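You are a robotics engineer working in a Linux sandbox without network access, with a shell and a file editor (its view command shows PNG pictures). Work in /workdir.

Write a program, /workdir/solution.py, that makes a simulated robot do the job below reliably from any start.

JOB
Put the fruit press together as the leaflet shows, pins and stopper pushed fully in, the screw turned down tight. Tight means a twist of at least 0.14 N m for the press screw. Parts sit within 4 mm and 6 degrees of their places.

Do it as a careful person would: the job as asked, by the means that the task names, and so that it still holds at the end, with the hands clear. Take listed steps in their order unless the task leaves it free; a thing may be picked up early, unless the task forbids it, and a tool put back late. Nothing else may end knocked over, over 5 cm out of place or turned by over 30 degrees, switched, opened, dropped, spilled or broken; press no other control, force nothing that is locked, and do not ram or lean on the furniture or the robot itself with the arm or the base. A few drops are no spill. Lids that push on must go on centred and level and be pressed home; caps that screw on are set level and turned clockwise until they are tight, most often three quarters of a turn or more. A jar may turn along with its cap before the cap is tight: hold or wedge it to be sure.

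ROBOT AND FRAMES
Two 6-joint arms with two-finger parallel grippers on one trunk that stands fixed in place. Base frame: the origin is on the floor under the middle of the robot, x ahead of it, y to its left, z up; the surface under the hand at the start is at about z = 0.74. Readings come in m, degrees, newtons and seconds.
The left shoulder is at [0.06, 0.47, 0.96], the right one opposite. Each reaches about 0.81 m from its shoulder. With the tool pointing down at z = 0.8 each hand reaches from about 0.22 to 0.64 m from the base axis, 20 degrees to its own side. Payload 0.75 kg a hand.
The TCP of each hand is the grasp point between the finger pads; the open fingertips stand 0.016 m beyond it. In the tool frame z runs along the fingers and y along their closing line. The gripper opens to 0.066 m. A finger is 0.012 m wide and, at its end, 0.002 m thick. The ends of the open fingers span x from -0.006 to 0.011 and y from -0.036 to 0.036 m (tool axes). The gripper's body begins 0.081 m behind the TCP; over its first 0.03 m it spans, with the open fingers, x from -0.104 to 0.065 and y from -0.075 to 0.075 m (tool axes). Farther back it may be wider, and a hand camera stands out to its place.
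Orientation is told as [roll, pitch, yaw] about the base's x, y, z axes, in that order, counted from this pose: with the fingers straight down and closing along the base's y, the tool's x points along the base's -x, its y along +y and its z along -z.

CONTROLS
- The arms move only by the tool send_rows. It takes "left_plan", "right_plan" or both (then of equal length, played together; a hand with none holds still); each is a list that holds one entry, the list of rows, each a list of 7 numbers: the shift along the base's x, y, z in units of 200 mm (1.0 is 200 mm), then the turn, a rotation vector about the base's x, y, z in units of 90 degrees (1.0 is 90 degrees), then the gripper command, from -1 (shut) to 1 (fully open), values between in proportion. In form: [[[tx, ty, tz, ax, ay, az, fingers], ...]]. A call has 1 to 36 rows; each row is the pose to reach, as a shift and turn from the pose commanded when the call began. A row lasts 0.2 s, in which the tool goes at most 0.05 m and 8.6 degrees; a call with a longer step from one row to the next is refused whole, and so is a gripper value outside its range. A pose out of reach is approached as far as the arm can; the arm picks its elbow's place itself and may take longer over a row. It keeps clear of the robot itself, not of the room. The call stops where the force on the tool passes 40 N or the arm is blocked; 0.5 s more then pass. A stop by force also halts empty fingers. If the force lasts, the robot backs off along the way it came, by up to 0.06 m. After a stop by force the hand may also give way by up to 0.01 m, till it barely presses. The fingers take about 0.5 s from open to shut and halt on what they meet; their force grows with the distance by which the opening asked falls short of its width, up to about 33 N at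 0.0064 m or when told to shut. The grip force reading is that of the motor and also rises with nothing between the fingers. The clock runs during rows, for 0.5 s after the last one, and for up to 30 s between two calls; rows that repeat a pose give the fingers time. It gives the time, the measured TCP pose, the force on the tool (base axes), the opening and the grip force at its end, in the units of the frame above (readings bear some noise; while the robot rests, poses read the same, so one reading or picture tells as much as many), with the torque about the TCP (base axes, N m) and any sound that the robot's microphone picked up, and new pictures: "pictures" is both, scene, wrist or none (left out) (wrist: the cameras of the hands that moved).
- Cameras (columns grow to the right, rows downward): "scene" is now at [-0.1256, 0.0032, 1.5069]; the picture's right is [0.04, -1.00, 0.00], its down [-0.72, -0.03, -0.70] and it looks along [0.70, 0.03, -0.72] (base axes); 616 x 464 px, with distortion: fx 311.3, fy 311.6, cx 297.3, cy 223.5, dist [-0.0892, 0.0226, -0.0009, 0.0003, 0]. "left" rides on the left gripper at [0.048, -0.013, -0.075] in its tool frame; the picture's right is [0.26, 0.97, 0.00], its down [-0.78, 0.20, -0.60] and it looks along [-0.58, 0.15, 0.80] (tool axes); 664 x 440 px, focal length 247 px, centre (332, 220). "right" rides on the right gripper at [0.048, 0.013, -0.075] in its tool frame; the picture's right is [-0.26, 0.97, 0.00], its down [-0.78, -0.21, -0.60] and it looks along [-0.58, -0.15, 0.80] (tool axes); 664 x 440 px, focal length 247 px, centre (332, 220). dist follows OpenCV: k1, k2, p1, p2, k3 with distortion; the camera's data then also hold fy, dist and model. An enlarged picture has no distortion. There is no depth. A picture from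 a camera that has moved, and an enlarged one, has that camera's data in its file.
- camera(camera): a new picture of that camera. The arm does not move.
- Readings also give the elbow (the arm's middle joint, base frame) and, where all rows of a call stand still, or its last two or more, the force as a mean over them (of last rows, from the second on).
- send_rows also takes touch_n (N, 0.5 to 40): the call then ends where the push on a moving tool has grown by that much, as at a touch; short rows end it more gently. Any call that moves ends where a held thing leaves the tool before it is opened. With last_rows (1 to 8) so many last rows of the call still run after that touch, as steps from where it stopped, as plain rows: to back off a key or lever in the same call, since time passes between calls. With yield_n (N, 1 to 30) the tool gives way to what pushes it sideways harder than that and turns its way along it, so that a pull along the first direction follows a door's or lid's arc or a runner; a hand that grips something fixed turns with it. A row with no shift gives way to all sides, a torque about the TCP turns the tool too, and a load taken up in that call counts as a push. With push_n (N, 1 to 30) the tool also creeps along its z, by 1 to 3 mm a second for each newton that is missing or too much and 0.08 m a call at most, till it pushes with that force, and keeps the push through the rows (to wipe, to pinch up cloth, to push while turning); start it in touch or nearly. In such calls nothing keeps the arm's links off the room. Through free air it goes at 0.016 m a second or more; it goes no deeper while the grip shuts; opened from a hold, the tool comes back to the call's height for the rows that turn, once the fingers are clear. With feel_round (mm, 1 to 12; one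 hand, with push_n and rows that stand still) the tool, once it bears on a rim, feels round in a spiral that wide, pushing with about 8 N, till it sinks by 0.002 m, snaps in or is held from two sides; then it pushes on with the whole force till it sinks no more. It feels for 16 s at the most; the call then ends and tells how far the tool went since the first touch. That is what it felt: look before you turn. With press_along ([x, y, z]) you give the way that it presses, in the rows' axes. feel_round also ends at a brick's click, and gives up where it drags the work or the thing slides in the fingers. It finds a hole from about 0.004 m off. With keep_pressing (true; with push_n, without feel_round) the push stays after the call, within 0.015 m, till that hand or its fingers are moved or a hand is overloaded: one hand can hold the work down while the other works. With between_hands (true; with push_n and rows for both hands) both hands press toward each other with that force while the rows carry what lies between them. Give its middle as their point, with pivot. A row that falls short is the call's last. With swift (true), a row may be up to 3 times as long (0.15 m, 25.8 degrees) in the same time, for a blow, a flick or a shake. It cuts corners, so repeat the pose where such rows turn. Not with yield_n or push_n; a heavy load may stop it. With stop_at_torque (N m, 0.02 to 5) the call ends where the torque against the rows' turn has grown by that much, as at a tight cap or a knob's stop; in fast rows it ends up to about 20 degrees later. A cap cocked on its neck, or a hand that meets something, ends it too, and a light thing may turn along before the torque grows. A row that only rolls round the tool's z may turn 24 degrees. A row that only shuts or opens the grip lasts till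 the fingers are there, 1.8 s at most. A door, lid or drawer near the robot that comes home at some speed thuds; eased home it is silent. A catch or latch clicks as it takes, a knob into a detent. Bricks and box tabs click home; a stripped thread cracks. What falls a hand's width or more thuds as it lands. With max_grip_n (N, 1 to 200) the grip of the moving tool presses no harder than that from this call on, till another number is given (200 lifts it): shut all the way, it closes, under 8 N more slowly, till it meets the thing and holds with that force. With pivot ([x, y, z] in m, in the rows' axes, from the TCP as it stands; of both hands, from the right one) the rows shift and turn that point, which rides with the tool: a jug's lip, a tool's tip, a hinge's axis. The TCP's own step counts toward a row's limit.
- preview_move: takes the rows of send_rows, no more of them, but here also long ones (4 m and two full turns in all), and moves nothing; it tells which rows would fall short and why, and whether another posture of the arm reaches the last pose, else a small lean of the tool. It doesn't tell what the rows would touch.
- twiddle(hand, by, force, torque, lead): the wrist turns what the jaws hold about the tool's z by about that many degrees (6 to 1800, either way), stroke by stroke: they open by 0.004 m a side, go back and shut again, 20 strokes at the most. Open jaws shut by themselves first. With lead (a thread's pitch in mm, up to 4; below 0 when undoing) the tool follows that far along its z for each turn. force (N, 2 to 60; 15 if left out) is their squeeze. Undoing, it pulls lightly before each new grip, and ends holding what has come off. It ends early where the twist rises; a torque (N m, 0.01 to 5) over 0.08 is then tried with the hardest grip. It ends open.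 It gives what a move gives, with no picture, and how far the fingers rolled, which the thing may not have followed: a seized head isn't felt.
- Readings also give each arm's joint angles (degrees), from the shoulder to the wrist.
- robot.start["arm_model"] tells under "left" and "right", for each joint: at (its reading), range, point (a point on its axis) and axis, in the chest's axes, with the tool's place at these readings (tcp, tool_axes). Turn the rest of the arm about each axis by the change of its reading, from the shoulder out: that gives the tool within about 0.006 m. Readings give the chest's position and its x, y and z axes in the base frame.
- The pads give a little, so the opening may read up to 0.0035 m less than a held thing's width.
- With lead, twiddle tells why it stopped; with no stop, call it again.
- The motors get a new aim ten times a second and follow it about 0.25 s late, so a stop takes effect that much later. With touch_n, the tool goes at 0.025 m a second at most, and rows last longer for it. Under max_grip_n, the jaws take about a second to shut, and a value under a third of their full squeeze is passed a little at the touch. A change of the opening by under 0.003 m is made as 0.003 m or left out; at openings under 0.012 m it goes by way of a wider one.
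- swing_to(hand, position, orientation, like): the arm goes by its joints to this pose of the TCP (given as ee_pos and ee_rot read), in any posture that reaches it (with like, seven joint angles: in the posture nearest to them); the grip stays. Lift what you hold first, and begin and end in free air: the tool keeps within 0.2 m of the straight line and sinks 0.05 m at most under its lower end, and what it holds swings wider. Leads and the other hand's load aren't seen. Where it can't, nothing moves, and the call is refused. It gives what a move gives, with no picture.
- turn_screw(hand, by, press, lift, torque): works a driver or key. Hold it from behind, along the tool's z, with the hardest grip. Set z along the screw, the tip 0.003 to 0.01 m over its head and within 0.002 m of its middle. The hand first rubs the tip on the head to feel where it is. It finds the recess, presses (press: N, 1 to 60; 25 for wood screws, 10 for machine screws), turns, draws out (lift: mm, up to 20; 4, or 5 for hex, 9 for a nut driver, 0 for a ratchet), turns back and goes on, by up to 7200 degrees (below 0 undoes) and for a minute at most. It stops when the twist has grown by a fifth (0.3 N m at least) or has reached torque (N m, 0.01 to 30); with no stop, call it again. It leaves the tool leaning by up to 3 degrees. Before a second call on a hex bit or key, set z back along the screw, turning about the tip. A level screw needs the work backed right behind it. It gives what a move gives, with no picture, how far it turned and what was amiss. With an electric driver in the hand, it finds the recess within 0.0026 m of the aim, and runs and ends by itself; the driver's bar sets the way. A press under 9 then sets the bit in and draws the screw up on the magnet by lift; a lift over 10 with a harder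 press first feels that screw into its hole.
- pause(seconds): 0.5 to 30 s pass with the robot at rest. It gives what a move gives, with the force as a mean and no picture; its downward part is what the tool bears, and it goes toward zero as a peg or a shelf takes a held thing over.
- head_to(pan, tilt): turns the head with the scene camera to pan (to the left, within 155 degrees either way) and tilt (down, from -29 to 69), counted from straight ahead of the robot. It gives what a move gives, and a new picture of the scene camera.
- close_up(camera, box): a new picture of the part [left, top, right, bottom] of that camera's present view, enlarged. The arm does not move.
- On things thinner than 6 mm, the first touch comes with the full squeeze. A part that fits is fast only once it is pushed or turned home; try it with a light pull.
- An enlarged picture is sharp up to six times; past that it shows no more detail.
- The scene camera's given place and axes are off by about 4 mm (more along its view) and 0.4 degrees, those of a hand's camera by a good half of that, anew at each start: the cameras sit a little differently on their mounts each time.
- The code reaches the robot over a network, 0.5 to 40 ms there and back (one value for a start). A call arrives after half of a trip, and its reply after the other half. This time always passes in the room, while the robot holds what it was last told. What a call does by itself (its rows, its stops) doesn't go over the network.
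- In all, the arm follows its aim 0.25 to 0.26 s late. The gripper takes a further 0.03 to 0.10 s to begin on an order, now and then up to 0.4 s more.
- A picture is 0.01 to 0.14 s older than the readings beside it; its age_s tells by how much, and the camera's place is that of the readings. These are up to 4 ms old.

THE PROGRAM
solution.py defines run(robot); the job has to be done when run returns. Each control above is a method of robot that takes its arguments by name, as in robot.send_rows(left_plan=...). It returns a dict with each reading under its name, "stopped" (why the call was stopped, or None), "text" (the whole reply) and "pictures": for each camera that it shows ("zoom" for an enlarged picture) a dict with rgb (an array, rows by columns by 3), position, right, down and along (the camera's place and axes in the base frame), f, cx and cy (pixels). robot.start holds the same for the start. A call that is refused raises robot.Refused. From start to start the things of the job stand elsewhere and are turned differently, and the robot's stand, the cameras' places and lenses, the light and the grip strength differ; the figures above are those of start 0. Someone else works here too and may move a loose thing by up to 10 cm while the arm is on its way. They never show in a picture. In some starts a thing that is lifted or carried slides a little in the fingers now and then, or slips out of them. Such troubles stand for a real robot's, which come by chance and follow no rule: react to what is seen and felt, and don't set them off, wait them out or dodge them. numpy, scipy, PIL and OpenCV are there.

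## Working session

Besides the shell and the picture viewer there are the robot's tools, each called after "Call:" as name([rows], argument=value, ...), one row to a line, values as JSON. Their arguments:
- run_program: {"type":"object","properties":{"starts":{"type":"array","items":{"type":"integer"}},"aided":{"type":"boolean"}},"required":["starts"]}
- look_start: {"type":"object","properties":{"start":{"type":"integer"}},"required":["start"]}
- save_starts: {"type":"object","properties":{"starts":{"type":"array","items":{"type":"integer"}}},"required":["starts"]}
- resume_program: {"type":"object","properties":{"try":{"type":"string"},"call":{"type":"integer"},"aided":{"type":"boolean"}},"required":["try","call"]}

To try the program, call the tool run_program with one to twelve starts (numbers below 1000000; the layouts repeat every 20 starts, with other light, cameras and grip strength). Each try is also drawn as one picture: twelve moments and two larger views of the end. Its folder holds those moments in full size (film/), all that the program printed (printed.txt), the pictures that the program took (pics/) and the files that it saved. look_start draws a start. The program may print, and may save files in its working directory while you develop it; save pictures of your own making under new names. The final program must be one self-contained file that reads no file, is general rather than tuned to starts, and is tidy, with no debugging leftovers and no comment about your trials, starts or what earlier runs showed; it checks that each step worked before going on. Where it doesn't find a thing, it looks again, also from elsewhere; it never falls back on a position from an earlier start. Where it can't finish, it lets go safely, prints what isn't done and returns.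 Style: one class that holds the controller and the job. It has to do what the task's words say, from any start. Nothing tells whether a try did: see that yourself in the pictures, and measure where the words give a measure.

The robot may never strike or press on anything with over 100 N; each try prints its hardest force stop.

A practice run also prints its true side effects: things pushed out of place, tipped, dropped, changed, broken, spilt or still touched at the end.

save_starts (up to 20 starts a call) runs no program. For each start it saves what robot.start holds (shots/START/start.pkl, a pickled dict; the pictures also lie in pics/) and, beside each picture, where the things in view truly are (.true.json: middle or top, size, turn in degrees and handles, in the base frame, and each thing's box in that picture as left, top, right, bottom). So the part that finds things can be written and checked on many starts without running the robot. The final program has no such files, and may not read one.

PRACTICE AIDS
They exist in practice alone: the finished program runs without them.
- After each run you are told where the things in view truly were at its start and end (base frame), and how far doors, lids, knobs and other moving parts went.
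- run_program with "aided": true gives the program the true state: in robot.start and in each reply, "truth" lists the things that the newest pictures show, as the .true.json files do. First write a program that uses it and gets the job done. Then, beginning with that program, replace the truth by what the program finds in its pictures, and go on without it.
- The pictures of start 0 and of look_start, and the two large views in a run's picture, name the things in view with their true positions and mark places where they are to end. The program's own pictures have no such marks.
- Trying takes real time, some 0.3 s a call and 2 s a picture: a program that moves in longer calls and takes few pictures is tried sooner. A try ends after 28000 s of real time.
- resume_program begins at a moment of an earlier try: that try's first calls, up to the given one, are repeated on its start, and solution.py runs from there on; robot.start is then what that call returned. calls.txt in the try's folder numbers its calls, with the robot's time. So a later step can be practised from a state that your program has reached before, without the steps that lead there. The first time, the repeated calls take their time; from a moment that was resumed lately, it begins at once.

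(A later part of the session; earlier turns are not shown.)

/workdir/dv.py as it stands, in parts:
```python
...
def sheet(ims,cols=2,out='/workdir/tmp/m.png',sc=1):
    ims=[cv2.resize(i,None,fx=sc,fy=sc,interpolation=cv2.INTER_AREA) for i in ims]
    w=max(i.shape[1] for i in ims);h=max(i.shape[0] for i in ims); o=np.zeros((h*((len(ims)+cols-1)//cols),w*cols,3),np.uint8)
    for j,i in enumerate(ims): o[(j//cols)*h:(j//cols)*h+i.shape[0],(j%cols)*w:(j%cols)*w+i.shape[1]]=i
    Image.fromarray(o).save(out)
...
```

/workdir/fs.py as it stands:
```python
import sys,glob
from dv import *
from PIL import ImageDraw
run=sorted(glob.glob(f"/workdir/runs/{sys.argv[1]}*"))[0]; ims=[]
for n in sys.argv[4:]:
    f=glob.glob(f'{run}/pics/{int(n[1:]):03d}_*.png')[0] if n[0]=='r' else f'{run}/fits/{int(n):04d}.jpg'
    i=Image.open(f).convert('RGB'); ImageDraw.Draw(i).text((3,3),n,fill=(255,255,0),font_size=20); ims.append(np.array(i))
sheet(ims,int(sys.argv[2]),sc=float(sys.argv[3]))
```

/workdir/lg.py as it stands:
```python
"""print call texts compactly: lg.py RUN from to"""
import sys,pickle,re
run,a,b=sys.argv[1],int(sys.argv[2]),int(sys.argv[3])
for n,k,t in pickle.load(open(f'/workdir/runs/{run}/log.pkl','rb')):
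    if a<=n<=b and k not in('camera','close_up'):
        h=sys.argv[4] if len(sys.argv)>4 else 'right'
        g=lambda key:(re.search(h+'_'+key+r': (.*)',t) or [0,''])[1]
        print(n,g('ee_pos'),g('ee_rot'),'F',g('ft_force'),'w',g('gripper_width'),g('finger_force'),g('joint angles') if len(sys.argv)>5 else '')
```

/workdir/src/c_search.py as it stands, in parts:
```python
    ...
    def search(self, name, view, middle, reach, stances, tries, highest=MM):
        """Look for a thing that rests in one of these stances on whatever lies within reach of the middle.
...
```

View /workdir/tmp/m.png

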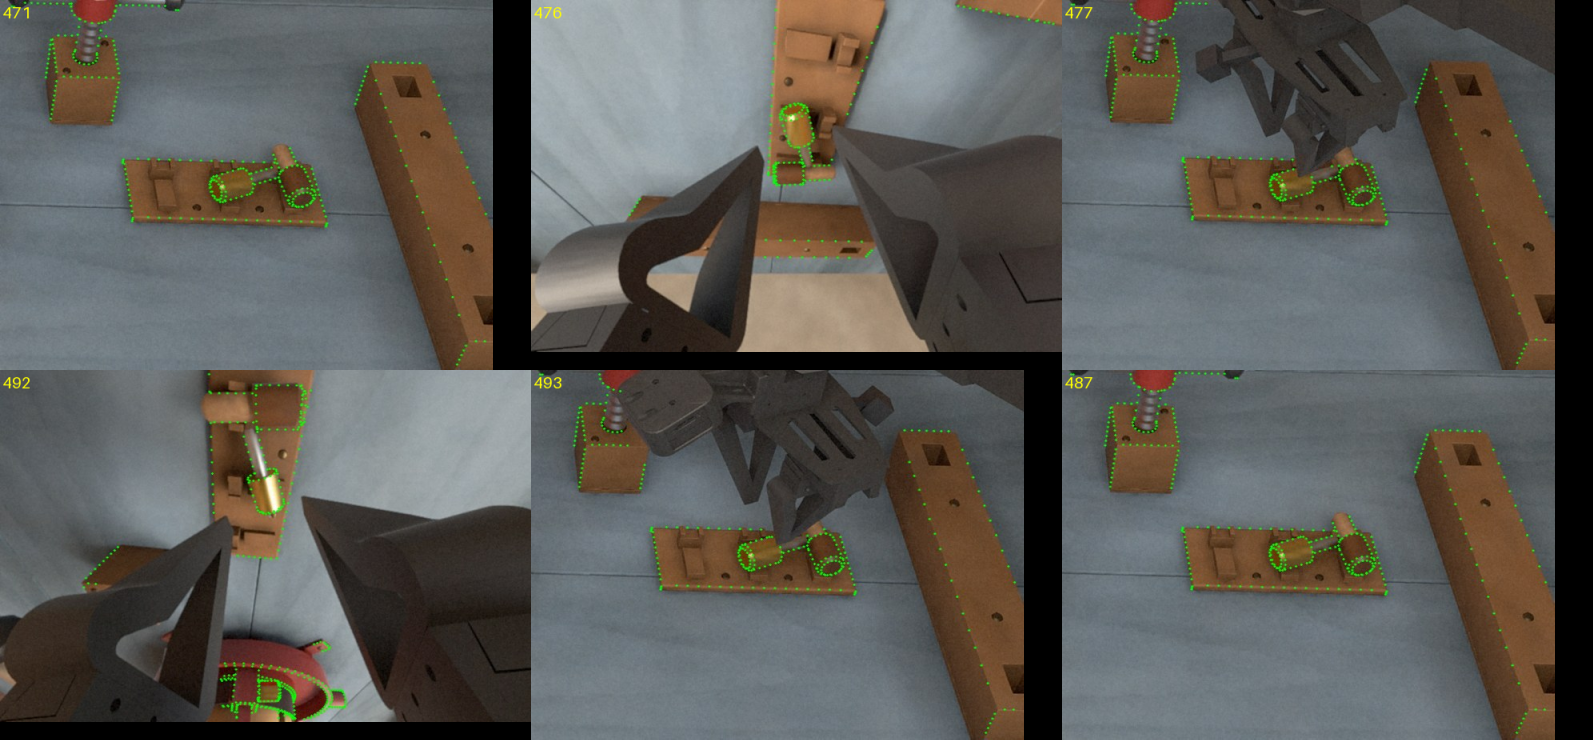

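```bash
cd /workdir; awk '/MARK pin 0/{f=1} f' runs/038_start41/printed.txt | head -75 | cut -c1-170
```

```text
== MARK pin 0 463 t 773.8
468 glance pin 0 0.48/55 leaflet 0.00/0
469 stock pin 0 0.795 50.552
469 spot [ 0.32 -0.    0.75] [1. 0. 0.] 0.949 1.388
472   sight pin 1 all 0.69 part 0.82/114 hand [-0.3 -1.7 -2.1  0.1  0.   0. ] part [ 0.2 -0.5 -0.5 -0.  -0.1  0.4] w 37.7
477   sight pin 1 all 0.72 part 0.73/59 hand [-0.5 -0.4 -0.6  0.  -0.1  0. ] part [ 0.1 -0.6  0.2  0.   0.3  0.8] w 16.7
480   sight pin 1 all 0.74 part 0.69/64 hand [-0.9  1.5 -0.6  0.1  0.2  0.1] part [-0.9  1.6 -0.3  0.3  0.4  0.2] w 16.7
488   sight pin 1 all 0.78 part 0.69/97 hand [-0.5  0.5  0.4  0.2  0.1  0. ] part [-0.5  2.1 -0.5  0.   0.3 -0.8] w 26.6
488 >> pin 1 left 1.287 [-11.59   0.    10.68] [0.94 0.   0.34] 0.5
492   sight pin 1 all 0.67 part 0.64/95 hand [ 0.2 -2.2  0.2 -0.1  0.1  0. ] part [ 0.3 -0.  -0.7 -0.  -0.1 -0.3] w 38.0
497   sight pin 1 all 0.64 part 0.69/60 hand [ 0.5 -0.7 -0.4 -0.  -0.1  0. ] part [ 0.3 -0.5  0.3  0.1 -0.3 -0. ] w 16.4
497 leave 0.081 0.024
500   sight pin 1 all 0.74 part 0.70/67 hand [ 0.2 -0.1  0.3 -0.   0.1 -0. ] part [ 0.  -0.3  0.  -0.1  0.  -0.1] w 16.4
503   sight pin 1 all 0.76 part 0.70/67 hand [ 0.1  0.  -0.2  0.  -0.2  0. ] part [ 0.3  0.1 -0.2  0.1 -0.3  0.1] w 16.4
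504 settled True [-3.6 -0.2 -0.2 -0.  -0.4  0.1]
505 pressed [ 2.6  0.1 -1.1  0.   0.1 -0.1]
506 pressed [ 3.6 -0.7  0.4 -0.2 -0.1 -0.4]
507 deeper 0 [11.9  0.5 -0.5  0.1  0.  -0.2]
508 deeper 0 [22.8 -0.5 -0.2 -0.   0.  -0.4]
510   sight pin 1 all 0.75 part 0.77/62 hand [-0.2  0.1  0.  -0.2  0.1 -0. ] part [-0.  -0.2 -0.1 -0.3 -0.   0. ] w 16.4
510 in 24.0 [22.8 -0.7 -0.3 -0.3  0.  -0.3]
513   sight pin 1 all 0.75 part 0.79/62 hand [-0.1  0.2  0.3 -0.1  0.  -0.1] part [-0.2  0.1  0.3 -0.2 -0.2 -0.1] w 16.4
513 pushed 5 [-0.3 -0.6  0.3 -0.  -0.4 -0.2]
517 << seat pin 1 share 0.49 short 3.9 aside 1.0 lean 2.9
517 regrip pin 1 0.5
520   sight pin 1 all 0.66 part 0.63/54 hand [-0.1 -0.3  1.5 -0.1  0.5 -0.1] part [ 0.4  0.4 -0.7 -0.  -0.6 -0.1] w 38.4
525   sight pin 1 all 0.62 part 0.62/24 hand [-0.7  0.1 -0.4 -0.  -0.1 -0.1] part [-0.3  0.  -0.5 -0.   0.6 -0.1] w 16.4
525 pushed 5 [-2.9 -1.  -1.1  0.   0.4 -0. ]
528   sight pin 1 all 0.61 part 0.74/24 hand [-0.1  0.   0.1 -0.1 -0.  -0. ] part [ 0.4  0.1  0.1 -0.   0.1  0. ] w 16.4
528 pushed 8 [-2.2 -1.2 -1.   0.   0.1  0.2]
531   sight pin 1 all 0.61 part 0.73/24 hand [ 0.3  0.2 -0.1  0.   0.  -0. ] part [ 0.6  0.2 -0.   0.1  0.1  0.1] w 16.4
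531 pushed 11 [-1.5 -1.1 -0.7  0.   0.2  0.3]
535 << seat pin 1 share 0.43 short 6.4 aside 1.7 lean 2.1
535 regrip pin 1 0.81
539   sight pin 1 all 0.66 part 0.65/82 hand [-0.4 -0.1 -0.5 -0.  -0.1 -0. ] part [ 5.7  0.  -2.6  0.1 -5.9 -2.5] w 37.4
544   sight pin 1 all 0.76 part 0.67/48 hand [ 0.2  0.3 -0.2  0.  -0.  -0.1] part [ 0.8  0.1  0.4 -0.1  0.2 -0.8] w 16.4
544 pushed 5 [ 0.1 -0.1 -1.2 -0.  -0.  -0.8]
548 << seat pin 1 share 0.47 short 3.2 aside 1.6 lean 2.1
548 regrip pin 1 1.018
552   sight pin 1 all 0.66 part 0.57/53 hand [-0.6  0.1  0.8 -0.   0.4 -0.1] part [ 0.3  0.4 -0.5  0.  -0.5  0.1] w 37.4
558   sight pin 1 all 0.61 part 0.78/20 hand [ 0.1  0.3 -0.5 -0.  -0.2 -0.1] part [ 0.1  0.3 -0.8  0.   0.4  0.1] w 16.4
558 pushed 5 [-1.4  0.3 -1.9  0.   0.5  0. ]
561   sight pin 1 all 0.68 part 0.75/20 hand [-0.  0.  0.  0. -0.  0.] part [0.1 0.  0.4 0.  0.3 0.1] w 16.4
561 pushed 8 [-1.  -0.1 -1.5  0.   0.4  0.2]
564   sight pin 1 all 0.70 part 0.70/20 hand [ 0.1 -0.1 -0.2  0.   0.1  0.1] part [ 0.6 -0.2  0.1  0.3  1.7  1.1] w 16.4
564 pushed 11 [-0.3 -1.  -0.7  0.   1.8  1.2]
569 << seat pin 1 share 0.42 short 5.7 aside 2.0 lean 2.9
569 regrip pin 1 1.776
573   sight pin 1 all 0.67 part 0.56/73 hand [-0.6 -0.3 -0.4 -0.  -0.   0.1] part [ 3.5  0.1 -1.1 -0.1 -2.6 -4.4] w 38.4
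579   sight pin 1 all 0.67 part 0.60/31 hand [ 0.5  0.4 -0.3  0.1 -0.1 -0.3] part [ 0.5  0.5 -0.   0.   0.6 -0.6] w 16.7
579 pushed 5 [-1.4  0.2 -2.3  0.   0.8 -0.7]
582   sight pin 1 all 0.72 part 0.75/31 hand [-0.4  0.1  0.1  0.   0.1 -0.3] part [-0.2  0.1  0.3 -0.   0.2 -0.4] w 16.7
582 pushed 8 [-0.6 -0.  -0.9  0.   0.5 -0.4]
586 << seat pin 1 share 0.54 short 2.8 aside 0.6 lean 2.1
Mishap: the pin 1 does not go fully in.
== MARK mishap 586 t 988.4
591 glance leaflet 0.00/0
== MARK ready 591 t 995.2
594 glance leaflet 0.00/0
594 >> pin 1 left 1.122 [-9.88  0.    4.93] [0.64 0.   0.77] 0.5
597   sight pin 1 all 0.66 part 0.30/46 hand [-0.3  0.1  0.8 -0.1  0.   0. ] part [0.5 0.3 1.  0.1 0.9 1.8] w 37.7
Mishap: the pin 1 is not where it was.
== MARK mishap 597 t 1012.9
601 glance pin 1 0.44/59 leaflet 0.00/0
602 stock pin 1 0.757 50.549
== MARK ready 602 t 1018.6
605 glance leaflet 0.00/0
605 >> pin 1 left 1.094 [-9.88  0.    4.93] [0.64 0.   0.77] 0.5
609   sight pin 1 all 0.70 part 0.67/51 hand [ 0.2 -0.1  0.1  0.1  0.1 -0. ] part [ 2.6  0.7 -2.3 -0.1 -2.6  0.1] w 37.7
Mishap: the pin 1 has not come along.
== MARK mishap 614 t 1052.3
618 glance pin 1 0.32/59 leaflet 0.00/0
619 stock pin 1 0.353 50.43
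620 recognise pin 1 0.619 35.381 [0.53 0.14 0.8 ] [ 0.99 -0.08  0.11]
== MARK ready 620 t 1059.5
```

```bash
cd /workdir; python3 lg.py 038_start41 510 548 left; python3 fs.py 038_start41 4 .6 512 513 516 517 519 520 524 525 534 535 538 539
```

```text
511 [0.5627, 0.1563, 0.8106] [-33.0, -13.3, 13.4] F [-1.9, 1.6, -1.5] w 0.0164 29.3 
514 [0.5618, 0.1563, 0.8108] [-33.0, -13.1, 13.2] F [-8.2, 2.7, -1.4] w 0.0344 0.0 
515 [0.5489, 0.175, 0.8452] [-33.2, -13.3, 13.0] F [5.6, -2.3, 0.2] w 0.0344 0.0 
518 [0.5275, 0.1597, 0.8367] [-5.9, -62.5, 8.5] F [2.0, -2.2, -0.8] w 0.0384 0.0 
521 [0.5568, 0.1593, 0.8079] [-5.9, -63.7, 8.1] F [-0.6, 1.8, -1.0] w 0.0384 0.1 
522 [0.5571, 0.1594, 0.8082] [-6.7, -63.7, 9.0] F [-0.2, 2.2, 0.0] w 0.0166 28.6 
523 [0.5582, 0.1593, 0.8085] [-5.6, -60.4, 9.1] F [-9.5, 1.7, 1.1] w 0.0164 28.7 
526 [0.5584, 0.1591, 0.8085] [-5.5, -60.8, 9.2] F [-10.1, 3.9, 3.1] w 0.0164 28.6 
529 [0.5585, 0.159, 0.8088] [-5.8, -60.8, 9.5] F [-7.5, 2.5, 1.8] w 0.0164 29.1 
532 [0.5598, 0.1594, 0.809] [-5.4, -60.9, 8.8] F [-2.2, 0.6, -1.5] w 0.0404 0.0 
533 [0.5311, 0.1584, 0.8379] [-6.0, -60.9, 9.3] F [1.6, -2.2, -0.7] w 0.0404 0.1 
536 [0.5241, 0.157, 0.8307] [39.4, 50.0, -128.9] F [-4.6, 7.5, 3.5] w 0.0374 0.0 
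537 [0.5228, 0.1571, 0.8294] [5.6, 59.8, -169.1] F [2.5, -0.8, -1.2] w 0.0374 0.2 
540 [0.5561, 0.1603, 0.7993] [6.8, 65.4, -170.3] F [-1.6, 1.7, -1.0] w 0.0374 0.1 
541 [0.5561, 0.1601, 0.7995] [7.0, 65.4, -170.1] F [-1.0, 2.2, 0.2] w 0.0164 29.3 
542 [0.5562, 0.1601, 0.8011] [5.3, 60.3, -171.4] F [-1.8, 1.3, -0.9] w 0.0164 28.7 
545 [0.5564, 0.1598, 0.8015] [5.7, 60.3, -171.0] F [0.6, -0.8, -1.4] w 0.0404 0.0 
546 [0.5277, 0.1586, 0.8297] [6.1, 60.5, -170.7] F [2.3, -3.7, -3.3] w 0.0404 0.0 
```

View /workdir/tmp/m.png

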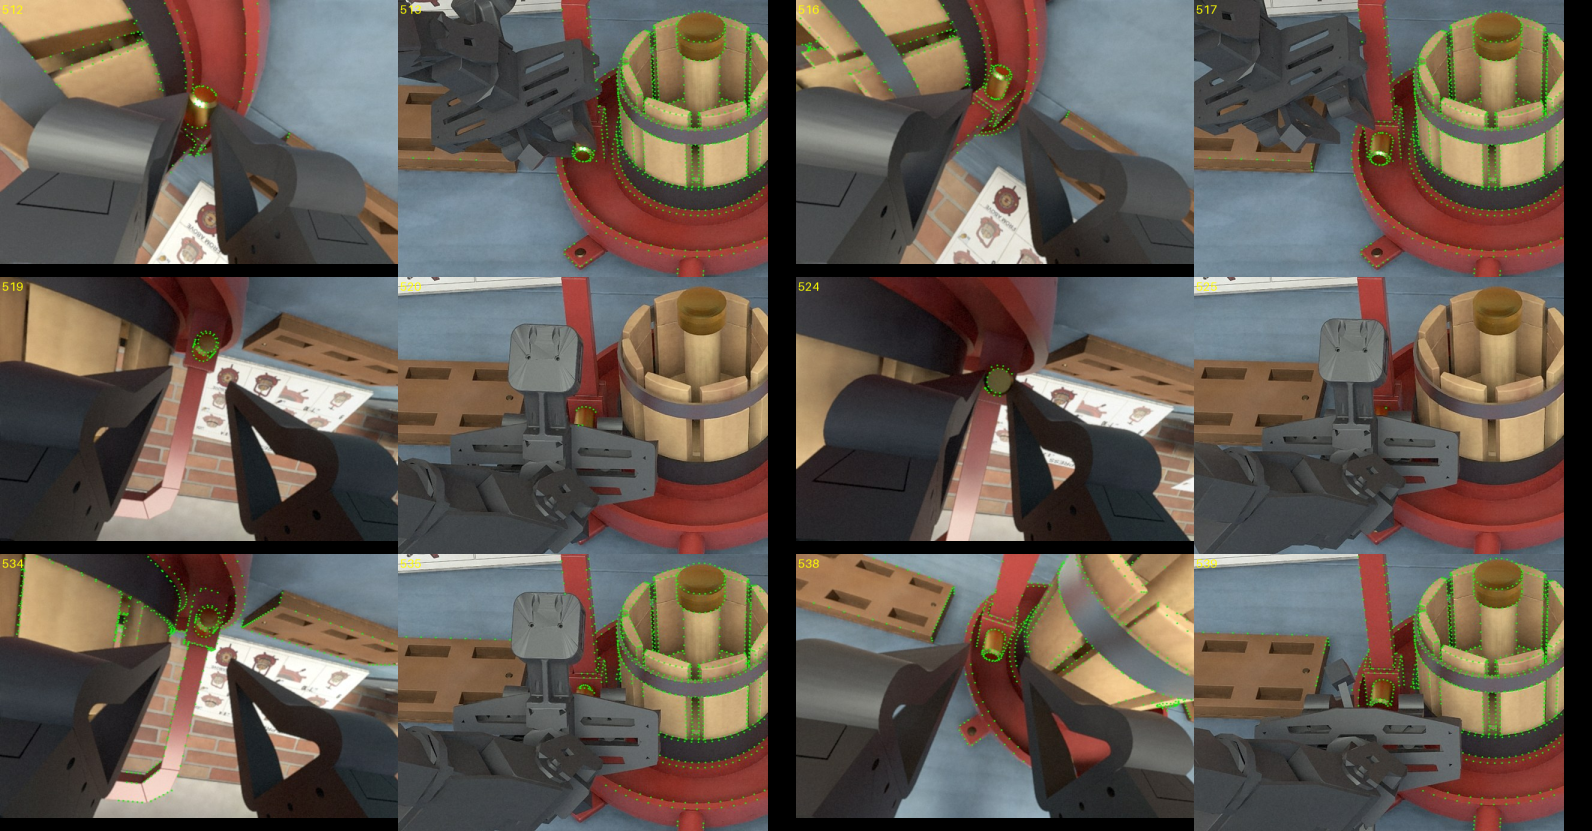

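```bash
cd /workdir; python3 - <<'E'
from PIL import Image
import glob
from dv import *
ims=[]
for n,box in ((517,(250,170,370,290)),(516,(270,70,390,190)),(468,None),(469,None)):
    f=f'runs/038_start41/fits/{n:04d}.jpg'
    try: i=Image.open(f)
    except Exception as e: print(e); continue
    if box: i=i.crop(box).resize((480,480),Image.BICUBIC)
    ims.append(np.array(i))
sheet(ims,4,sc=.7)
E
grep -E "seat pin|seat stopper|stock pin" runs/03[4-8]*/printed.txt | cut -c1-120 | head -40
```

```text
runs/035_start0/printed.txt:338 << seat pin 0 share 0.89 short 1.5 aside 4.7 lean 4.7
runs/035_start0/printed.txt:348 << seat pin 0 share 0.34 short 11.4 aside 3.2 lean 5.7
runs/036_start23/printed.txt:453 << seat pin 0 share 0.72 short 0.8 aside 2.7 lean 1.3
runs/036_start23/printed.txt:499 << seat pin 1 share 0.73 short 1.1 aside 2.5 lean 3.7
runs/037_start31/printed.txt:45 stock pin 0 0.372 58.874
runs/037_start34/printed.txt:45 stock pin 0 0.305 55.456
runs/037_start36/printed.txt:45 stock pin 0 0.347 56.223
runs/038_start40/printed.txt:444 << seat pin 0 share 0.72 short 0.4 aside 1.7 lean 1.6
runs/038_start40/printed.txt:449 stock pin 0 0.61 50.619
runs/038_start40/printed.txt:468 stock pin 1 0.0 60.0
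runs/038_start40/printed.txt:487 stock pin 1 0.799 58.224
runs/038_start40/printed.txt:503 stock pin 1 0.779 58.315
runs/038_start40/printed.txt:519 stock pin 1 0.782 58.43
runs/038_start40/printed.txt:536 stock pin 1 0.763 58.097
runs/038_start40/printed.txt:552 stock pin 1 0.808 58.208
runs/038_start40/printed.txt:568 stock pin 1 0.792 58.241
runs/038_start40/printed.txt:584 stock pin 1 0.759 58.279
runs/038_start40/printed.txt:600 stock pin 1 0.763 58.186
runs/038_start40/printed.txt:616 stock pin 1 0.798 58.107
runs/038_start40/printed.txt:632 stock pin 1 0.779 58.225
runs/038_start41/printed.txt:463 << seat pin 0 share 0.80 short 0.3 aside 1.9 lean 2.0
runs/038_start41/printed.txt:469 stock pin 0 0.795 50.552
runs/038_start41/printed.txt:517 << seat pin 1 share 0.49 short 3.9 aside 1.0 lean 2.9
runs/038_start41/printed.txt:535 << seat pin 1 share 0.43 short 6.4 aside 1.7 lean 2.1
runs/038_start41/printed.txt:548 << seat pin 1 share 0.47 short 3.2 aside 1.6 lean 2.1
runs/038_start41/printed.txt:569 << seat pin 1 share 0.42 short 5.7 aside 2.0 lean 2.9
runs/038_start41/printed.txt:586 << seat pin 1 share 0.54 short 2.8 aside 0.6 lean 2.1
runs/038_start41/printed.txt:602 stock pin 1 0.757 50.549
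runs/038_start41/printed.txt:619 stock pin 1 0.353 50.43
runs/038_start41/printed.txt:638 stock pin 1 0.097 57.461
runs/038_start41/printed.txt:658 stock pin 1 0.0 0.0
runs/038_start41/printed.txt:675 stock pin 1 0.0 0.0
runs/038_start41/printed.txt:692 stock pin 1 0.0 0.0
runs/038_start41/printed.txt:709 stock pin 1 0.0 0.0
runs/038_start41/printed.txt:726 stock pin 1 0.0 0.0
runs/038_start41/printed.txt:743 stock pin 1 0.0 0.0
runs/038_start41/printed.txt:761 stock pin 1 0.0 0.0
runs/038_start43/printed.txt:951 << seat pin 0 share 0.67 short 0.9 aside 2.6 lean 1.4
runs/038_start43/printed.txt:957 stock pin 0 0.618 52.0
runs/038_start43/printed.txt:1006 << seat pin 1 share 0.48 short 0.6 aside 1.7 lean 6.3
```

View /workdir/tmp/m.png

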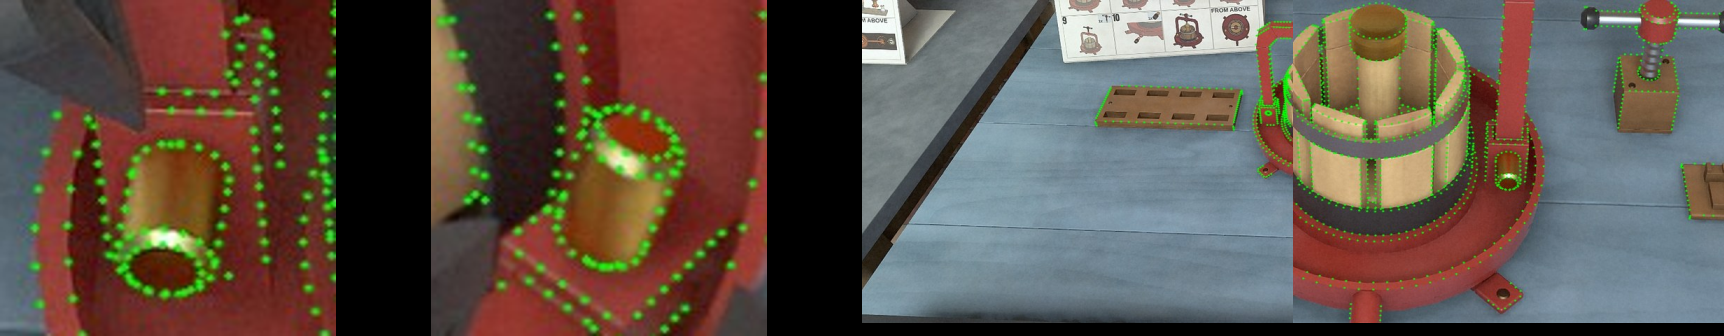

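```bash
cd /workdir; awk '/MARK pin 1/{f=1} f' runs/038_start43/printed.txt | head -14 | cut -c1-170; python3 lg.py 038_start43 1008 1040 right j;  echo; awk '/MARK cap/{f=1} f' runs/038_start44/printed.txt | head -42 | cut -c1-150
```

```text
== MARK pin 1 1006 t 1566.6
1010 glance plunger 0.59/27 pin 1 0.58/59 leaflet 0.00/0
1010 >> screw right 1.049 [-4.07 -0.72 67.28] [ 0.93  0.16 -0.34] 0.5
1013   sight screw all 0.60 part 0.65/130 hand [-1.7 -0.9 -0.1  0.1 -0.2 -0. ] part [-0.4  0.   0.1  0.2 -0.4  0.2] w 35.7
# 1018 STOP stopped in row 6 (right hand): the force on the tool passed its limit at 40 N (the readings are from after the stop); the commanded pose is now the measured o
Mishap: the screw has not come along.
== MARK mishap 1020 t 1592.8
1024 glance stave 4 0.58/48 screw 0.30/159 leaflet 0.00/0
1025 stock screw 0.507 103.273
== MARK ready 1025 t 1600.6
1028 glance cap 0.59/41 screw 0.58/161 pin 0 0.55/40 leaflet 0.00/0
1028 >> screw right 1.088 [-4.33 -0.76 66.9 ] [ 0.95  0.17 -0.26] 0.5
1032   sight screw all 0.59 part 0.65/118 hand [-2.3 -1.4  0.   0.4 -0.1 -0.1] part [ 5.6  1.1 -0.   0.7 -3.4  0.8] w 36.3
# 1038 STOP stopped in row 6 (right hand): the force on the tool passed its limit at 40 N (the readings are from after the stop); the commanded pose is now the measured o
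1011 [0.6582, -0.1635, 0.8461] [-11.6, -71.4, 22.6] F [-4.2, -3.5, -0.2] w 0.0357 0.0 [33.5, 50.1, 0.0, 81.3, -132.4, 30.4, 140.4]
1014 [0.6831, -0.1601, 0.8134] [-12.4, -71.3, 23.6] F [-2.1, -1.3, -1.9] w 0.0357 0.0 [32.2, 57.9, 0.0, 71.9, -132.8, 28.5, 139.4]
1015 [0.6836, -0.1594, 0.8161] [-11.5, -72.1, 22.8] F [5.6, 3.4, -2.5] w 0.0357 0.1 [32.2, 57.9, 0.0, 72.0, -133.9, 29.0, 140.8]
1016 [0.6832, -0.1593, 0.8152] [-10.8, -71.7, 22.1] F [-0.2, -1.4, -1.8] w 0.0357 0.1 [32.2, 57.9, 0.0, 72.0, -133.5, 28.7, 140.6]
1017 [0.6828, -0.1585, 0.8151] [-10.5, -71.8, 21.9] F [3.0, 2.2, 0.7] w 0.0153 23.3 [32.3, 57.9, 0.0, 72.0, -133.5, 28.7, 140.6]
1018 [0.6796, -0.1598, 0.8167] [-10.4, -69.8, 21.9] F [7.4, 2.9, -0.2] w 0.0153 23.6 [32.3, 56.6, 0.0, 72.9, -130.6, 26.9, 137.6]
1019 [0.6797, -0.1598, 0.8166] [-10.7, -69.8, 22.2] F [0.5, -0.7, -0.2] w 0.0393 0.1 [32.3, 56.6, 0.0, 72.9, -130.6, 26.9, 137.5]
1020 [0.6527, -0.165, 0.8383] [-10.8, -69.2, 22.4] F [1.2, 0.2, -0.5] w 0.0393 0.1 [33.4, 49.6, 0.0, 82.4, -131.6, 28.8, 139.6]
1021 [0.236, -0.567, 1.1062] [-1.1, 3.0, 2.5] F [-0.5, 0.7, -2.1] w 0.0393 0.1 [-26.4, -27.8, 0.0, 107.7, -2.5, 102.2, -29.5]
1029 [0.5155, -0.181, 1.0308] [132.6, -80.4, -142.3] F [-7.3, -7.5, 2.0] w 0.0363 0.1 [51.2, 26.4, 0.0, 104.0, -114.4, 73.1, 142.8]
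1030 [0.65, -0.1652, 0.8443] [-11.9, -76.2, 18.1] F [2.7, 1.4, -2.5] w 0.0363 0.1 [35.7, 51.7, 0.0, 82.2, -130.7, 39.6, 142.8]
1033 [0.6816, -0.1585, 0.8151] [-14.3, -79.3, 21.6] F [5.1, 3.1, -4.6] w 0.0363 0.0 [33.9, 61.2, 0.0, 70.8, -135.6, 39.4, 145.4]
1034 [0.6818, -0.1591, 0.8148] [-14.5, -79.1, 21.6] F [-1.3, -1.0, -3.1] w 0.0363 0.1 [33.9, 61.2, 0.0, 70.8, -135.2, 39.4, 145.0]
1035 [0.6811, -0.158, 0.8147] [-14.4, -79.1, 21.6] F [3.5, 2.6, -3.8] w 0.0363 0.0 [34.1, 61.2, 0.0, 70.8, -134.9, 39.4, 144.8]
1036 [0.6811, -0.158, 0.8149] [-14.5, -79.1, 21.7] F [2.7, 1.6, -3.4] w 0.0363 0.0 [34.1, 61.2, 0.0, 70.8, -134.9, 39.4, 144.8]
1037 [0.6809, -0.1575, 0.815] [-14.3, -79.1, 21.5] F [2.0, 2.5, 0.3] w 0.015 22.5 [34.1, 61.2, 0.0, 70.8, -134.9, 39.4, 144.9]
1038 [0.6784, -0.1585, 0.8171] [-11.3, -77.2, 18.8] F [1.7, 1.5, -0.2] w 0.0153 23.0 [34.1, 59.7, 0.0, 72.1, -133.3, 37.4, 143.6]
1039 [0.6786, -0.1586, 0.818] [-13.3, -77.4, 20.6] F [-2.6, -1.3, 2.1] w 0.0393 0.1 [34.1, 59.7, 0.0, 72.0, -133.4, 37.7, 143.3]
1040 [0.6471, -0.162, 0.8359] [-16.3, -77.0, 23.9] F [5.1, 4.1, -3.1] w 0.0393 0.0 [35.8, 52.9, 0.0, 82.6, -134.6, 40.9, 145.5]

== MARK cap 414 t 724.8
418 glance plunger 0.51/24 stave 4 0.53/43 leaflet 0.00/0
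418 >> yoke right 0.005 [  0.    0.  211.6] [-0.42  0.91 -0.  ] 0.0
422   sight yoke all 0.76 part 0.92/225 hand [-1.1 -0.7  1.4  0.1  0.1  0.1] part [-0.1 -0.3 -0.2  0.   0.   0. ] w 52.2
428   sight yoke all 0.84 part 0.93/154 hand [ 0.8 -0.8 -1.1 -0.1 -0.1  0.1] part [ 1.7 -3.1 -1.1 -0.5 -0.1  0. ] w 25.9
428 leave 0.006 0.05
431   sight yoke all 0.70 part 0.70/215 hand [-0.1 -0.6  0.1  0.3 -0.  -0.3] part [ 1.9 -0.2  0.5  0.1 -0.4  0.1] w 25.9
434   sight yoke all 0.72 part 0.69/214 hand [ 0.2  0.1 -0.2  0.1 -0.2 -0.2] part [ 1.4  0.5 -0.2  0.1 -0.3 -0.1] w 25.9
437 settled False [-0.8  0.8  1.1  0.3  0.4 -0.4]
438 pressed [ 1.1 -1.1 -0.9 -0.3 -0.4 -0.1]
439 pressed [ 0.7 -0.6 -0.8 -0.3 -0.4 -0.2]
440 pressed [ 1.1 -0.4 -1.2 -0.5 -0.7  0.1]
443   sight yoke all 0.72 part 0.73/206 hand [ 0.   0.1 -0.   0.1  0.  -0.2] part [ 0.3  0.1  0.   0.  -0.1 -0.7] w 25.9
446 settled False [-0.6 -1.6  1.5 -0.6  0.6 -0.5]
447 pressed [ 2.  -0.5 -0.4 -0.1 -0.5 -0.1]
448 pressed [ 1.3 -1.3 -0.9 -0.4 -0.5 -0. ]
449 pressed [ 1.5 -0.8 -1.1 -0.4 -0.5  0.2]
452   sight yoke all 0.74 part 0.70/216 hand [ 0.5 -0.1 -0.4  0.   0.  -0.1] part [ 0.7 -0.  -0.4 -0.  -0.1 -0.4] w 25.9
455 settled False [-0.5 -1.4  0.3 -0.2  0.8 -0.5]
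456 pressed [ 0.9  1.  -0.8 -0.1 -0.5  0.3]
457 pressed [ 0.7 -0.5 -1.  -0.4 -0.5  0.1]
458 pressed [ 0.1 -1.2 -1.6 -0.8 -0.5  0.3]
461   sight yoke all 0.72 part 0.70/213 hand [-0.1  0.2 -0.3  0.2 -0.1 -0.2] part [ 1.7  1.  -0.3  0.2 -0.5 -1.4] w 25.9
464 settled False [-0.7  1.6 -0.5  0.3  0.6  0.1]
465 pressed [-0.1  1.1  0.3  0.2 -0.2  0.1]
466 pressed [ 0.7  0.8  0.1  0.2 -0.4 -0. ]
467 pressed [ 0.3  0.2 -0.2  0.2 -0.2 -0.2]
470   sight yoke all 0.72 part 0.71/213 hand [ 0.3  0.  -0.2 -0.   0.  -0.1] part [-1.   0.2 -0.2  0.1  0.3 -0.4] w 25.9
471 settled True [ 0.5  0.1  3.1  0.3 -0.  -0.3]
472 pressed [ 1.4  0.7 -0.3  0.2 -0.3 -0. ]
473 pressed [ 1.6  0.7 -0.3  0.3 -0.4  0.1]
474 pressed [ 1.5  0.4 -0.1  0.2 -0.3 -0.2]
477   sight yoke all 0.75 part 0.71/214 hand [ 0.2  0.2 -0.  -0.1  0.1 -0.1] part [-0.3  0.1 -0.  -0.   0.1 -0.2] w 25.9
480 settled False [-0.1  0.1  0.8  0.   0.3 -0.2]
481 pressed [ 1.7 -0.2 -0.9 -0.3 -0.7 -0. ]
482 pressed [ 1.5 -0.8 -1.1 -0.5 -0.5  0. ]
483 pressed [ 1.3 -1.  -1.5 -0.6 -0.7  0.2]
486   sight yoke all 0.69 part 0.68/204 hand [ 0.1  0.1 -0.   0.   0.  -0.2] part [ 0.5  0.3 -0.1  0.1 -0.1 -1. ] w 25.9
489 settled False [-0.6  0.6  1.6  0.2  0.2 -0.8]
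490 pressed [ 0.3 -0.  -1.2 -0.5 -0.6  0.1]
491 pressed [ 1.1 -0.3 -1.2 -0.4 -0.7  0.1]
492 pressed [ 0.5 -0.4 -1.3 -0.4 -0.4 -0.1]
```

```bash
cd /workdir; cat > ins.py <<'E'
"""attempts per insertion: ins.py glob"""
import sys,glob,re,collections
out=collections.defaultdict(list)
for f in sorted(sum((glob.glob(f'/workdir/runs/{g}*/printed.txt') for g in sys.argv[1:]),[])):
    name=None;k=0;i=0
    for l in open(f):
        m=re.search(r'>> ([a-z ]+?)( \d)? (left|right)',l)
        if m: name=m[1]+(m[2] if m[1]=='pin' else '');k=0
        if name=='stave' and m: name='stave#%d'%i
        if 'MARK stave' in l: i+=1
        if ' settled ' in l: k+=1
        if name and ('<< seat' in l or 'does not go in' in l) and k: out[name].append(str(k)+('!' if 'does not' in l else '')); k=0
for n,v in out.items(): print(n,*v)
E
python3 ins.py 036 037 038; grep -n "does not go in" runs/038_start43/printed.txt; awk '/>> stave 2/{f=1} f' runs/038_start43/printed.txt | head -36 | cut -c1-150
```

```text
stave#0 1 1 1 1 1 1 1 1 1 1 1 1 1
stave#1 1 1 1 1 1 1 1 1 1 1 1 1 1
stave#2 1 1 1 1 1 1 1 1 1 1 1 1 1
stave#3 1 1 1 2 1 1 1 1 2 2 1 5 1
stave#4 1 1 1 1 1 1 1 1 1 2 1 1
stave#5 1 1 1 1 1 1 1 1 1 1 1 1
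stave#6 1 2 1 1 1 2 1 1 1 1 1 1
stave#7 1 1 1 1 2 1 1 1 1 12! 12! 1 1
wide hoop 1 1 1 1 1 1
narrow hoop 1 1 1 2 1
plunger 1 1 1 1 2
cap 1 1 1 2 1
yoke 1 1 1 1 12!
pin 0 1 1 1 1
pin 1 1 1 1
241:Mishap: the stave 2 does not go in.
346:Mishap: the stave 2 does not go in.
263 >> stave 2 left 1.545 [ -2.5   0.  108. ] [ 0.    0.5  -0.87] 0.0
266   sight stave 2 all 0.79 part 0.91/102 hand [ 1.3  0.4 -0.3  0.1  0.2  0.1] part [-0.1 -0.3 -0.2  0.   0.  -0.1] w 26.4
274   sight stave 2 all 0.85 part 0.73/114 hand [ 0.2  0.9 -0.1 -0.1 -0.   0. ] part [-4.   1.1 -0.3  0.4  2.4  0.1] w 8.4
274 leave 0.215 0.012
278   sight stave 2 all 0.59 part 0.70/123 hand [-0.9 -0.4 -1.2  0.3 -0.5  0.1] part [-6.7  6.3 -8.8  2.2  2.5 -1.2] w 8.4
281   sight stave 2 all 0.57 part 0.67/119 hand [-0.3  0.1 -0.7 -0.  -0.2 -0. ] part [ 0.3  0.3 -0.6  0.2 -0.3  0. ] w 8.4
284 settled False [-0.9  0.3  2.7 -0.1 -0.3 -0.2]
285 pressed [ 1.2 -0.6 -3.  -0.1  0.2  0.2]
286 pressed [-0.5 -1.5 -4.4 -0.1  0.1  0.1]
287 deeper 2 [ 2.4 -2.5 -5.7 -0.4 -0.3  0.4]
288 deeper 4 [ 1.9 -2.7 -5.9 -0.5 -0.2  0.4]
289 deeper 6 [ 3.  -2.7 -6.1 -0.6 -0.5  0.2]
290 deeper 8 [ 2.4 -1.9 -5.  -0.3 -0.5  0.1]
292   sight stave 2 all 0.57 part 0.73/106 hand [ 0.1  0.  -0.2  0.1 -0.1  0. ] part [-0.   1.2  0.1  0.5  0.   0.1] w 8.4
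292 in 12.0 [ 2.4 -0.7 -4.8  0.3 -0.4  0.2]
295   sight stave 2 all 0.56 part 0.63/118 hand [-0.1 -0.3  0.  -0.  -0.  -0. ] part [ 0.1 -0.2 -0.2  0.  -0.1  0. ] w 8.4
298 settled False [ 0.4  0.5  3.5  0.3 -0.   0.1]
299 pressed [-0.4  0.2 -3.9 -0.1  0.1  0.3]
300 deeper 2 [ 2.2 -2.6 -5.7 -0.7 -0.4  0.3]
301 deeper 4 [ 1.9 -1.9 -6.3 -0.6 -0.5  0.1]
302 deeper 6 [ 1.1 -1.7 -6.3 -0.5 -0.4  0.1]
303 deeper 8 [ 1.4 -1.7 -6.4 -0.6 -0.5  0.1]
305   sight stave 2 all 0.58 part 0.72/105 hand [-0.4  0.2  0.2  0.1 -0.1  0. ] part [ 0.2  1.2  0.3  0.5 -0.3  0.1] w 8.4
305 in 12.0 [ 1.6 -0.5 -6.1 -0.  -0.8  0.2]
308   sight stave 2 all 0.59 part 0.67/119 hand [-0.1  0.1 -0.5 -0.1 -0.1 -0. ] part [ 0.1  0.1 -0.5 -0.  -0.1 -0. ] w 8.4
309 settled True [-0.1 -0.5  3.7 -0.2 -0.2  0.1]
310 pressed [-0.5  0.6 -4.2 -0.1  0.1  0.1]
311 deeper 2 [ 1.3 -1.8 -6.4 -0.6 -0.4  0.1]
312 deeper 4 [ 1.4 -1.5 -6.4 -0.5 -0.4  0.2]
313 deeper 6 [ 1.3 -0.1 -6.2 -0.1 -0.3 -0.1]
314 deeper 8 [ 3.1 -1.1 -5.  -0.4 -0.3  0. ]
316   sight stave 2 all 0.60 part 0.75/102 hand [-0.  -0.1  0.2 -0.  -0.1  0.1] part [-0.4  0.5  0.2  0.2  0.2  0.2] w 8.4
316 in 12.0 [ 2.7 -0.6 -4.7 -0.2 -0.2  0.2]
319   sight stave 2 all 0.59 part 0.69/119 hand [ 0.2 -0.3 -0.5  0.1  0.1 -0. ] part [-0.2 -0.2 -0.1  0.   0.3 -0.1] w 8.4
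322 settled False [ 0.8 -0.4  4.4  0.5  1.  -0.1]
323 pressed [ 1.  -0.7 -2.5 -0.3 -0.  -0.1]
```

```bash
cd /workdir; python3 fs.py 038_start43 3 .8 273 274 277 278 291 292; sed -n 241,262p runs/038_start43/printed.txt | cut -c1-150;  sed -n 346,375p runs/038_start43/printed.txt | cut -c1-150
```

```text
Mishap: the stave 2 does not go in.
== MARK mishap 428 t 610.5
431   sight stave 2 all 0.58 part 0.73/107 hand [ 0.2 -0.1 -0.7  0.1  0.4  0.2] part [-1.   0.2 -0.2 -0.   0.5 -0.3] w 8.1
431 leave 0.0 0.012
434   sight stave 2 all 0.72 part 0.67/133 hand [ 2.2  1.9  0.3 -0.3  0.2  0. ] part [ 3.1 -0.5 -1.5 -2.2 -0.4 -0.7] w 8.1
437   sight stave 2 all 0.74 part 0.70/133 hand [ 0.5  0.1  0.2  0.   0.1 -0. ] part [ 0.3  0.2  0.2 -0.1  0.1 -0.1] w 8.1
440 settled False [-0.8 -1.1  3.8 -0.5  0.2 -0.1]
441 pressed [ 1.  -0.6 -2.3 -0.  -0.1 -0.1]
442 pressed [ 1.1  0.5 -2.3  0.2 -0.   0.1]
443 pressed [ 1.3  0.7 -2.9  0.1 -0.   0.3]
446   sight stave 2 all 0.73 part 0.78/118 hand [ 0.3  0.2 -0.1 -0.   0.1  0.1] part [ 0.3  0.3 -0.2 -0.1  0.  -0. ] w 8.1
449 settled False [-0.6 -0.4  2.4 -0.2  0.6  0.2]
450 pressed [ 1.3  0.  -1.8 -0.1 -0.1  0.1]
451 pressed [-0.6 -0.7 -6.6  0.   0.4  0.1]
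452 deeper 2 [ 2.3 -1.5 -7.  -0.3 -0.1  0.4]
453 deeper 4 [ 2.4 -1.2 -7.  -0.4 -0.3 -0. ]
454 deeper 6 [ 2.2 -1.6 -7.2 -0.4 -0.2  0.2]
455 deeper 8 [ 2.6 -1.3 -7.3 -0.2 -0.3  0.4]
457   sight stave 2 all 0.77 part 0.77/118 hand [ 0.3 -0.   0.2 -0.1  0.  -0.1] part [-1.4  1.   0.4  0.4  0.9 -0.5] w 8.1
457 in 11.6 [ 1.3 -0.3 -6.8  0.2  0.6 -0.1]
460   sight stave 2 all 0.76 part 0.74/131 hand [ 0.3  0.2  0.1 -0.  -0.   0.1] part [ 0.8 -0.1  0.1 -0.2 -0.3  0.1] w 8.1
463 settled False [-0.3  1.3  3.  -0.4 -0.   0.3]
Mishap: the stave 2 does not go in.
== MARK mishap 574 t 779.5
577   sight stave 2 all 0.74 part 0.71/123 hand [ 0.3  0.1 -0.2  0.   0.1 -0. ] part [ 0.2  0.1 -0.2 -0.   0.1 -0.1] w 8.1
577 leave 0.0 0.012
580   sight stave 2 all 0.75 part 0.75/123 hand [ 0.5  0.1  0.3  0.  -0.   0.1] part [ 0.8  0.2  0.1  0.  -0.1  0.2] w 8.1
583   sight stave 2 all 0.77 part 0.71/122 hand [-0.1  0.   0.1  0.   0.1 -0.1] part [-0.3  0.5  0.3  0.2  0.2 -0.1] w 8.1
585 settled True [ 0.6 -0.1  3.9  0.2 -0.4  0. ]
586 pressed [ 1.5 -0.5 -4.7 -0.1  0.   0.3]
587 deeper 2 [ 1.9 -1.7 -7.4 -0.6 -0.2  0.3]
588 deeper 4 [ 2.1 -1.9 -7.4 -0.5 -0.2  0.3]
589 deeper 6 [ 2.4 -1.6 -7.5 -0.3 -0.3  0.3]
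590 deeper 8 [ 2.1 -1.4 -7.5 -0.3 -0.3  0.3]
592   sight stave 2 all 0.79 part 0.76/108 hand [ 0.1  0.1 -0.  -0.1 -0.   0. ] part [-0.8  1.   0.2  0.4  0.4 -0. ] w 8.1
592 in 11.6 [ 1.3 -0.4 -7.3  0.1  0.2  0.3]
595   sight stave 2 all 0.77 part 0.74/122 hand [ 0.2  0.2  0.1  0.   0.1 -0.1] part [ 0.8 -0.4  0.3 -0.3 -0.3 -0.1] w 8.1
596 settled True [-0.2  0.4  2.7  0.3  0.  -0. ]
597 pressed [ 0.7  0.2 -4.8 -0.   0.1  0.3]
598 deeper 2 [ 1.3 -2.2 -7.5 -0.7 -0.   0.5]
599 deeper 4 [ 2.3 -2.3 -7.3 -0.6 -0.3  0.5]
600 deeper 6 [ 1.2 -1.5 -7.3 -0.4 -0.3  0.2]
601 deeper 8 [ 1.6 -1.6 -7.5 -0.3 -0.3  0.2]
603   sight stave 2 all 0.79 part 0.78/108 hand [ 0.2  0.1  0.1 -0.1 -0.1  0.1] part [-0.5  1.   0.4  0.5  0.4 -0.1] w 8.1
603 in 11.6 [ 1.1 -0.6 -7.1  0.2  0.1  0.1]
606   sight stave 2 all 0.77 part 0.69/122 hand [ 0.1  0.1 -0.2 -0.   0.1 -0. ] part [ 0.1 -0.1 -0.2 -0.1  0.  -0. ] w 8.1
608 settled True [ 0.2  0.2  3.  -0.1  0.1  0.1]
609 pressed [-0.7 -0.9 -5.  -0.2  0.2 -0. ]
610 deeper 2 [ 1.2 -0.6 -7.4 -0.2 -0.   0.4]
611 deeper 4 [ 1.3 -1.  -7.4 -0.2 -0.1  0.2]
612 deeper 6 [ 1.6 -0.7 -7.5 -0.2 -0.3  0.1]
613 deeper 8 [ 0.3 -1.  -9.4 -0.2 -0.1  0.4]
```

View /workdir/tmp/m.png

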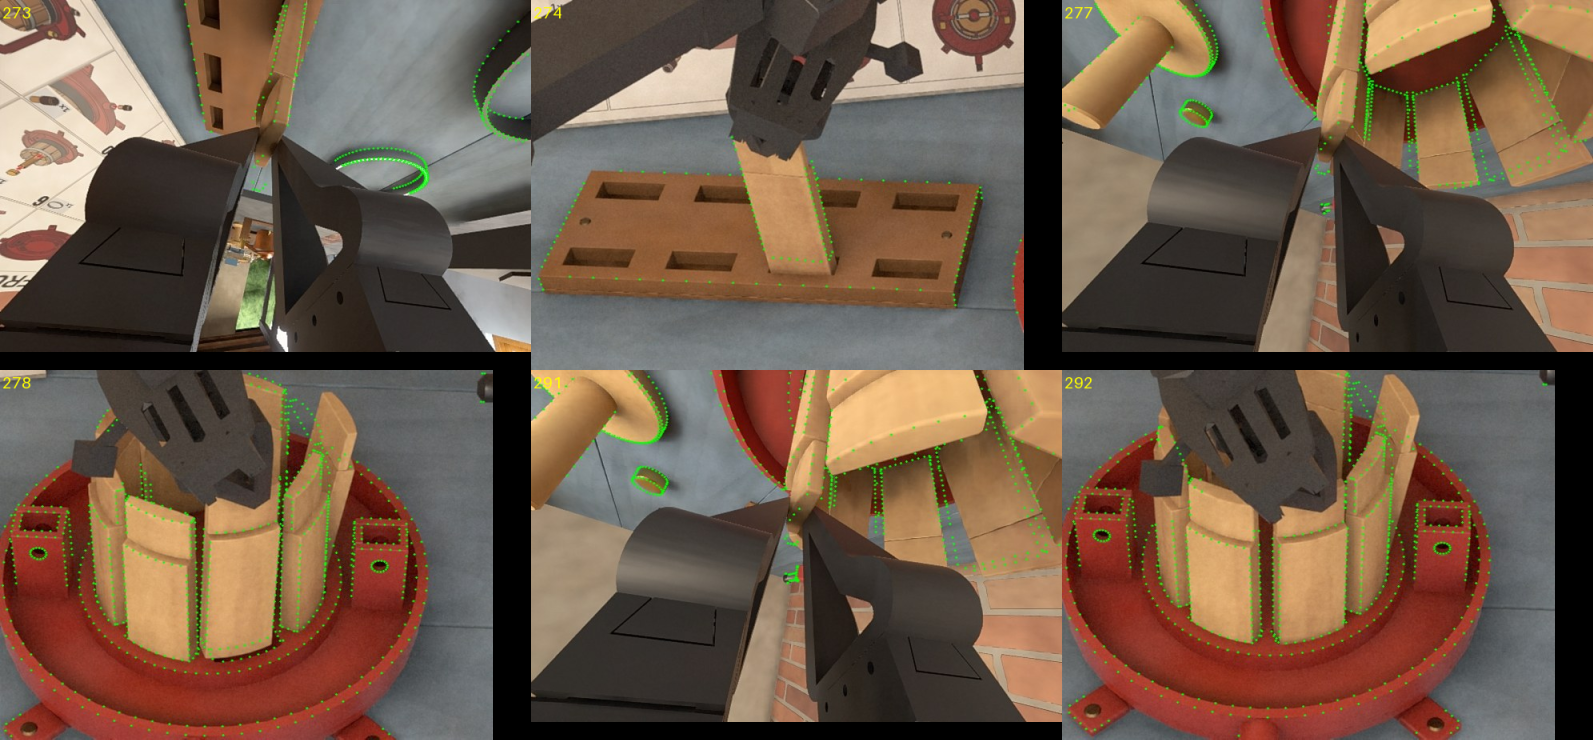

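```bash
cd /workdir; python3 fs.py 038_start44 3 .85 427 428 433 434 469 470; awk '/Mishap: the yoke/{f=1} f' runs/038_start44/printed.txt | head -24 | cut -c1-150
```

```text
Mishap: the yoke does not go in.
== MARK mishap 537 t 882.6
Mishap: the right arm has no free way.
== MARK mishap 540 t 888.7
# 541 STOP stopped in row 14 (right hand): the force on the tool passed its limit at 40 N (the readings are from after the stop); the commanded pose i
Mishap: the right arm was stopped on its way.
== MARK mishap 541 t 893.7
# 542 STOP stopped in row 5 (right hand): the force on the tool passed its limit at 40 N (the readings are from after the stop); the commanded pose is
Mishap: the right arm was stopped on its way.
== MARK mishap 542 t 895.2
# 543 STOP stopped in row 5 (right hand): the force on the tool passed its limit at 40 N (the readings are from after the stop); the commanded pose is
Mishap: the right arm was stopped on its way.
== MARK mishap 543 t 897.3
# 544 STOP stopped in row 6 (right hand): the force on the tool passed its limit at 40 N (the readings are from after the stop); the commanded pose is
Mishap: the right arm was stopped on its way.
== MARK mishap 544 t 899.3
548 glance cap 0.60/41 yoke 0.07/212 leaflet 0.00/0
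549 stock yoke 0.025 272.0
550 recognise yoke 0.049 12.0 [0.59 0.05 0.76] [0.   0.03 1.  ]
551 match yoke 0.25 [ 0.67 -0.01  0.78] [-0.7   0.71  0.05]
551 match yoke 0.24 [ 0.63 -0.02  0.79] [-0.39  0.92 -0.02]
551 match yoke 0.23 [ 0.67 -0.02  0.77] [-0.65  0.76  0.06]
551 match yoke 0.222 [ 0.66 -0.01  0.77] [-0.37  0.93 -0.  ]
552 match yoke 0.003 [ 0.7  -0.36  0.91] [-0.02  0.93 -0.37]
```

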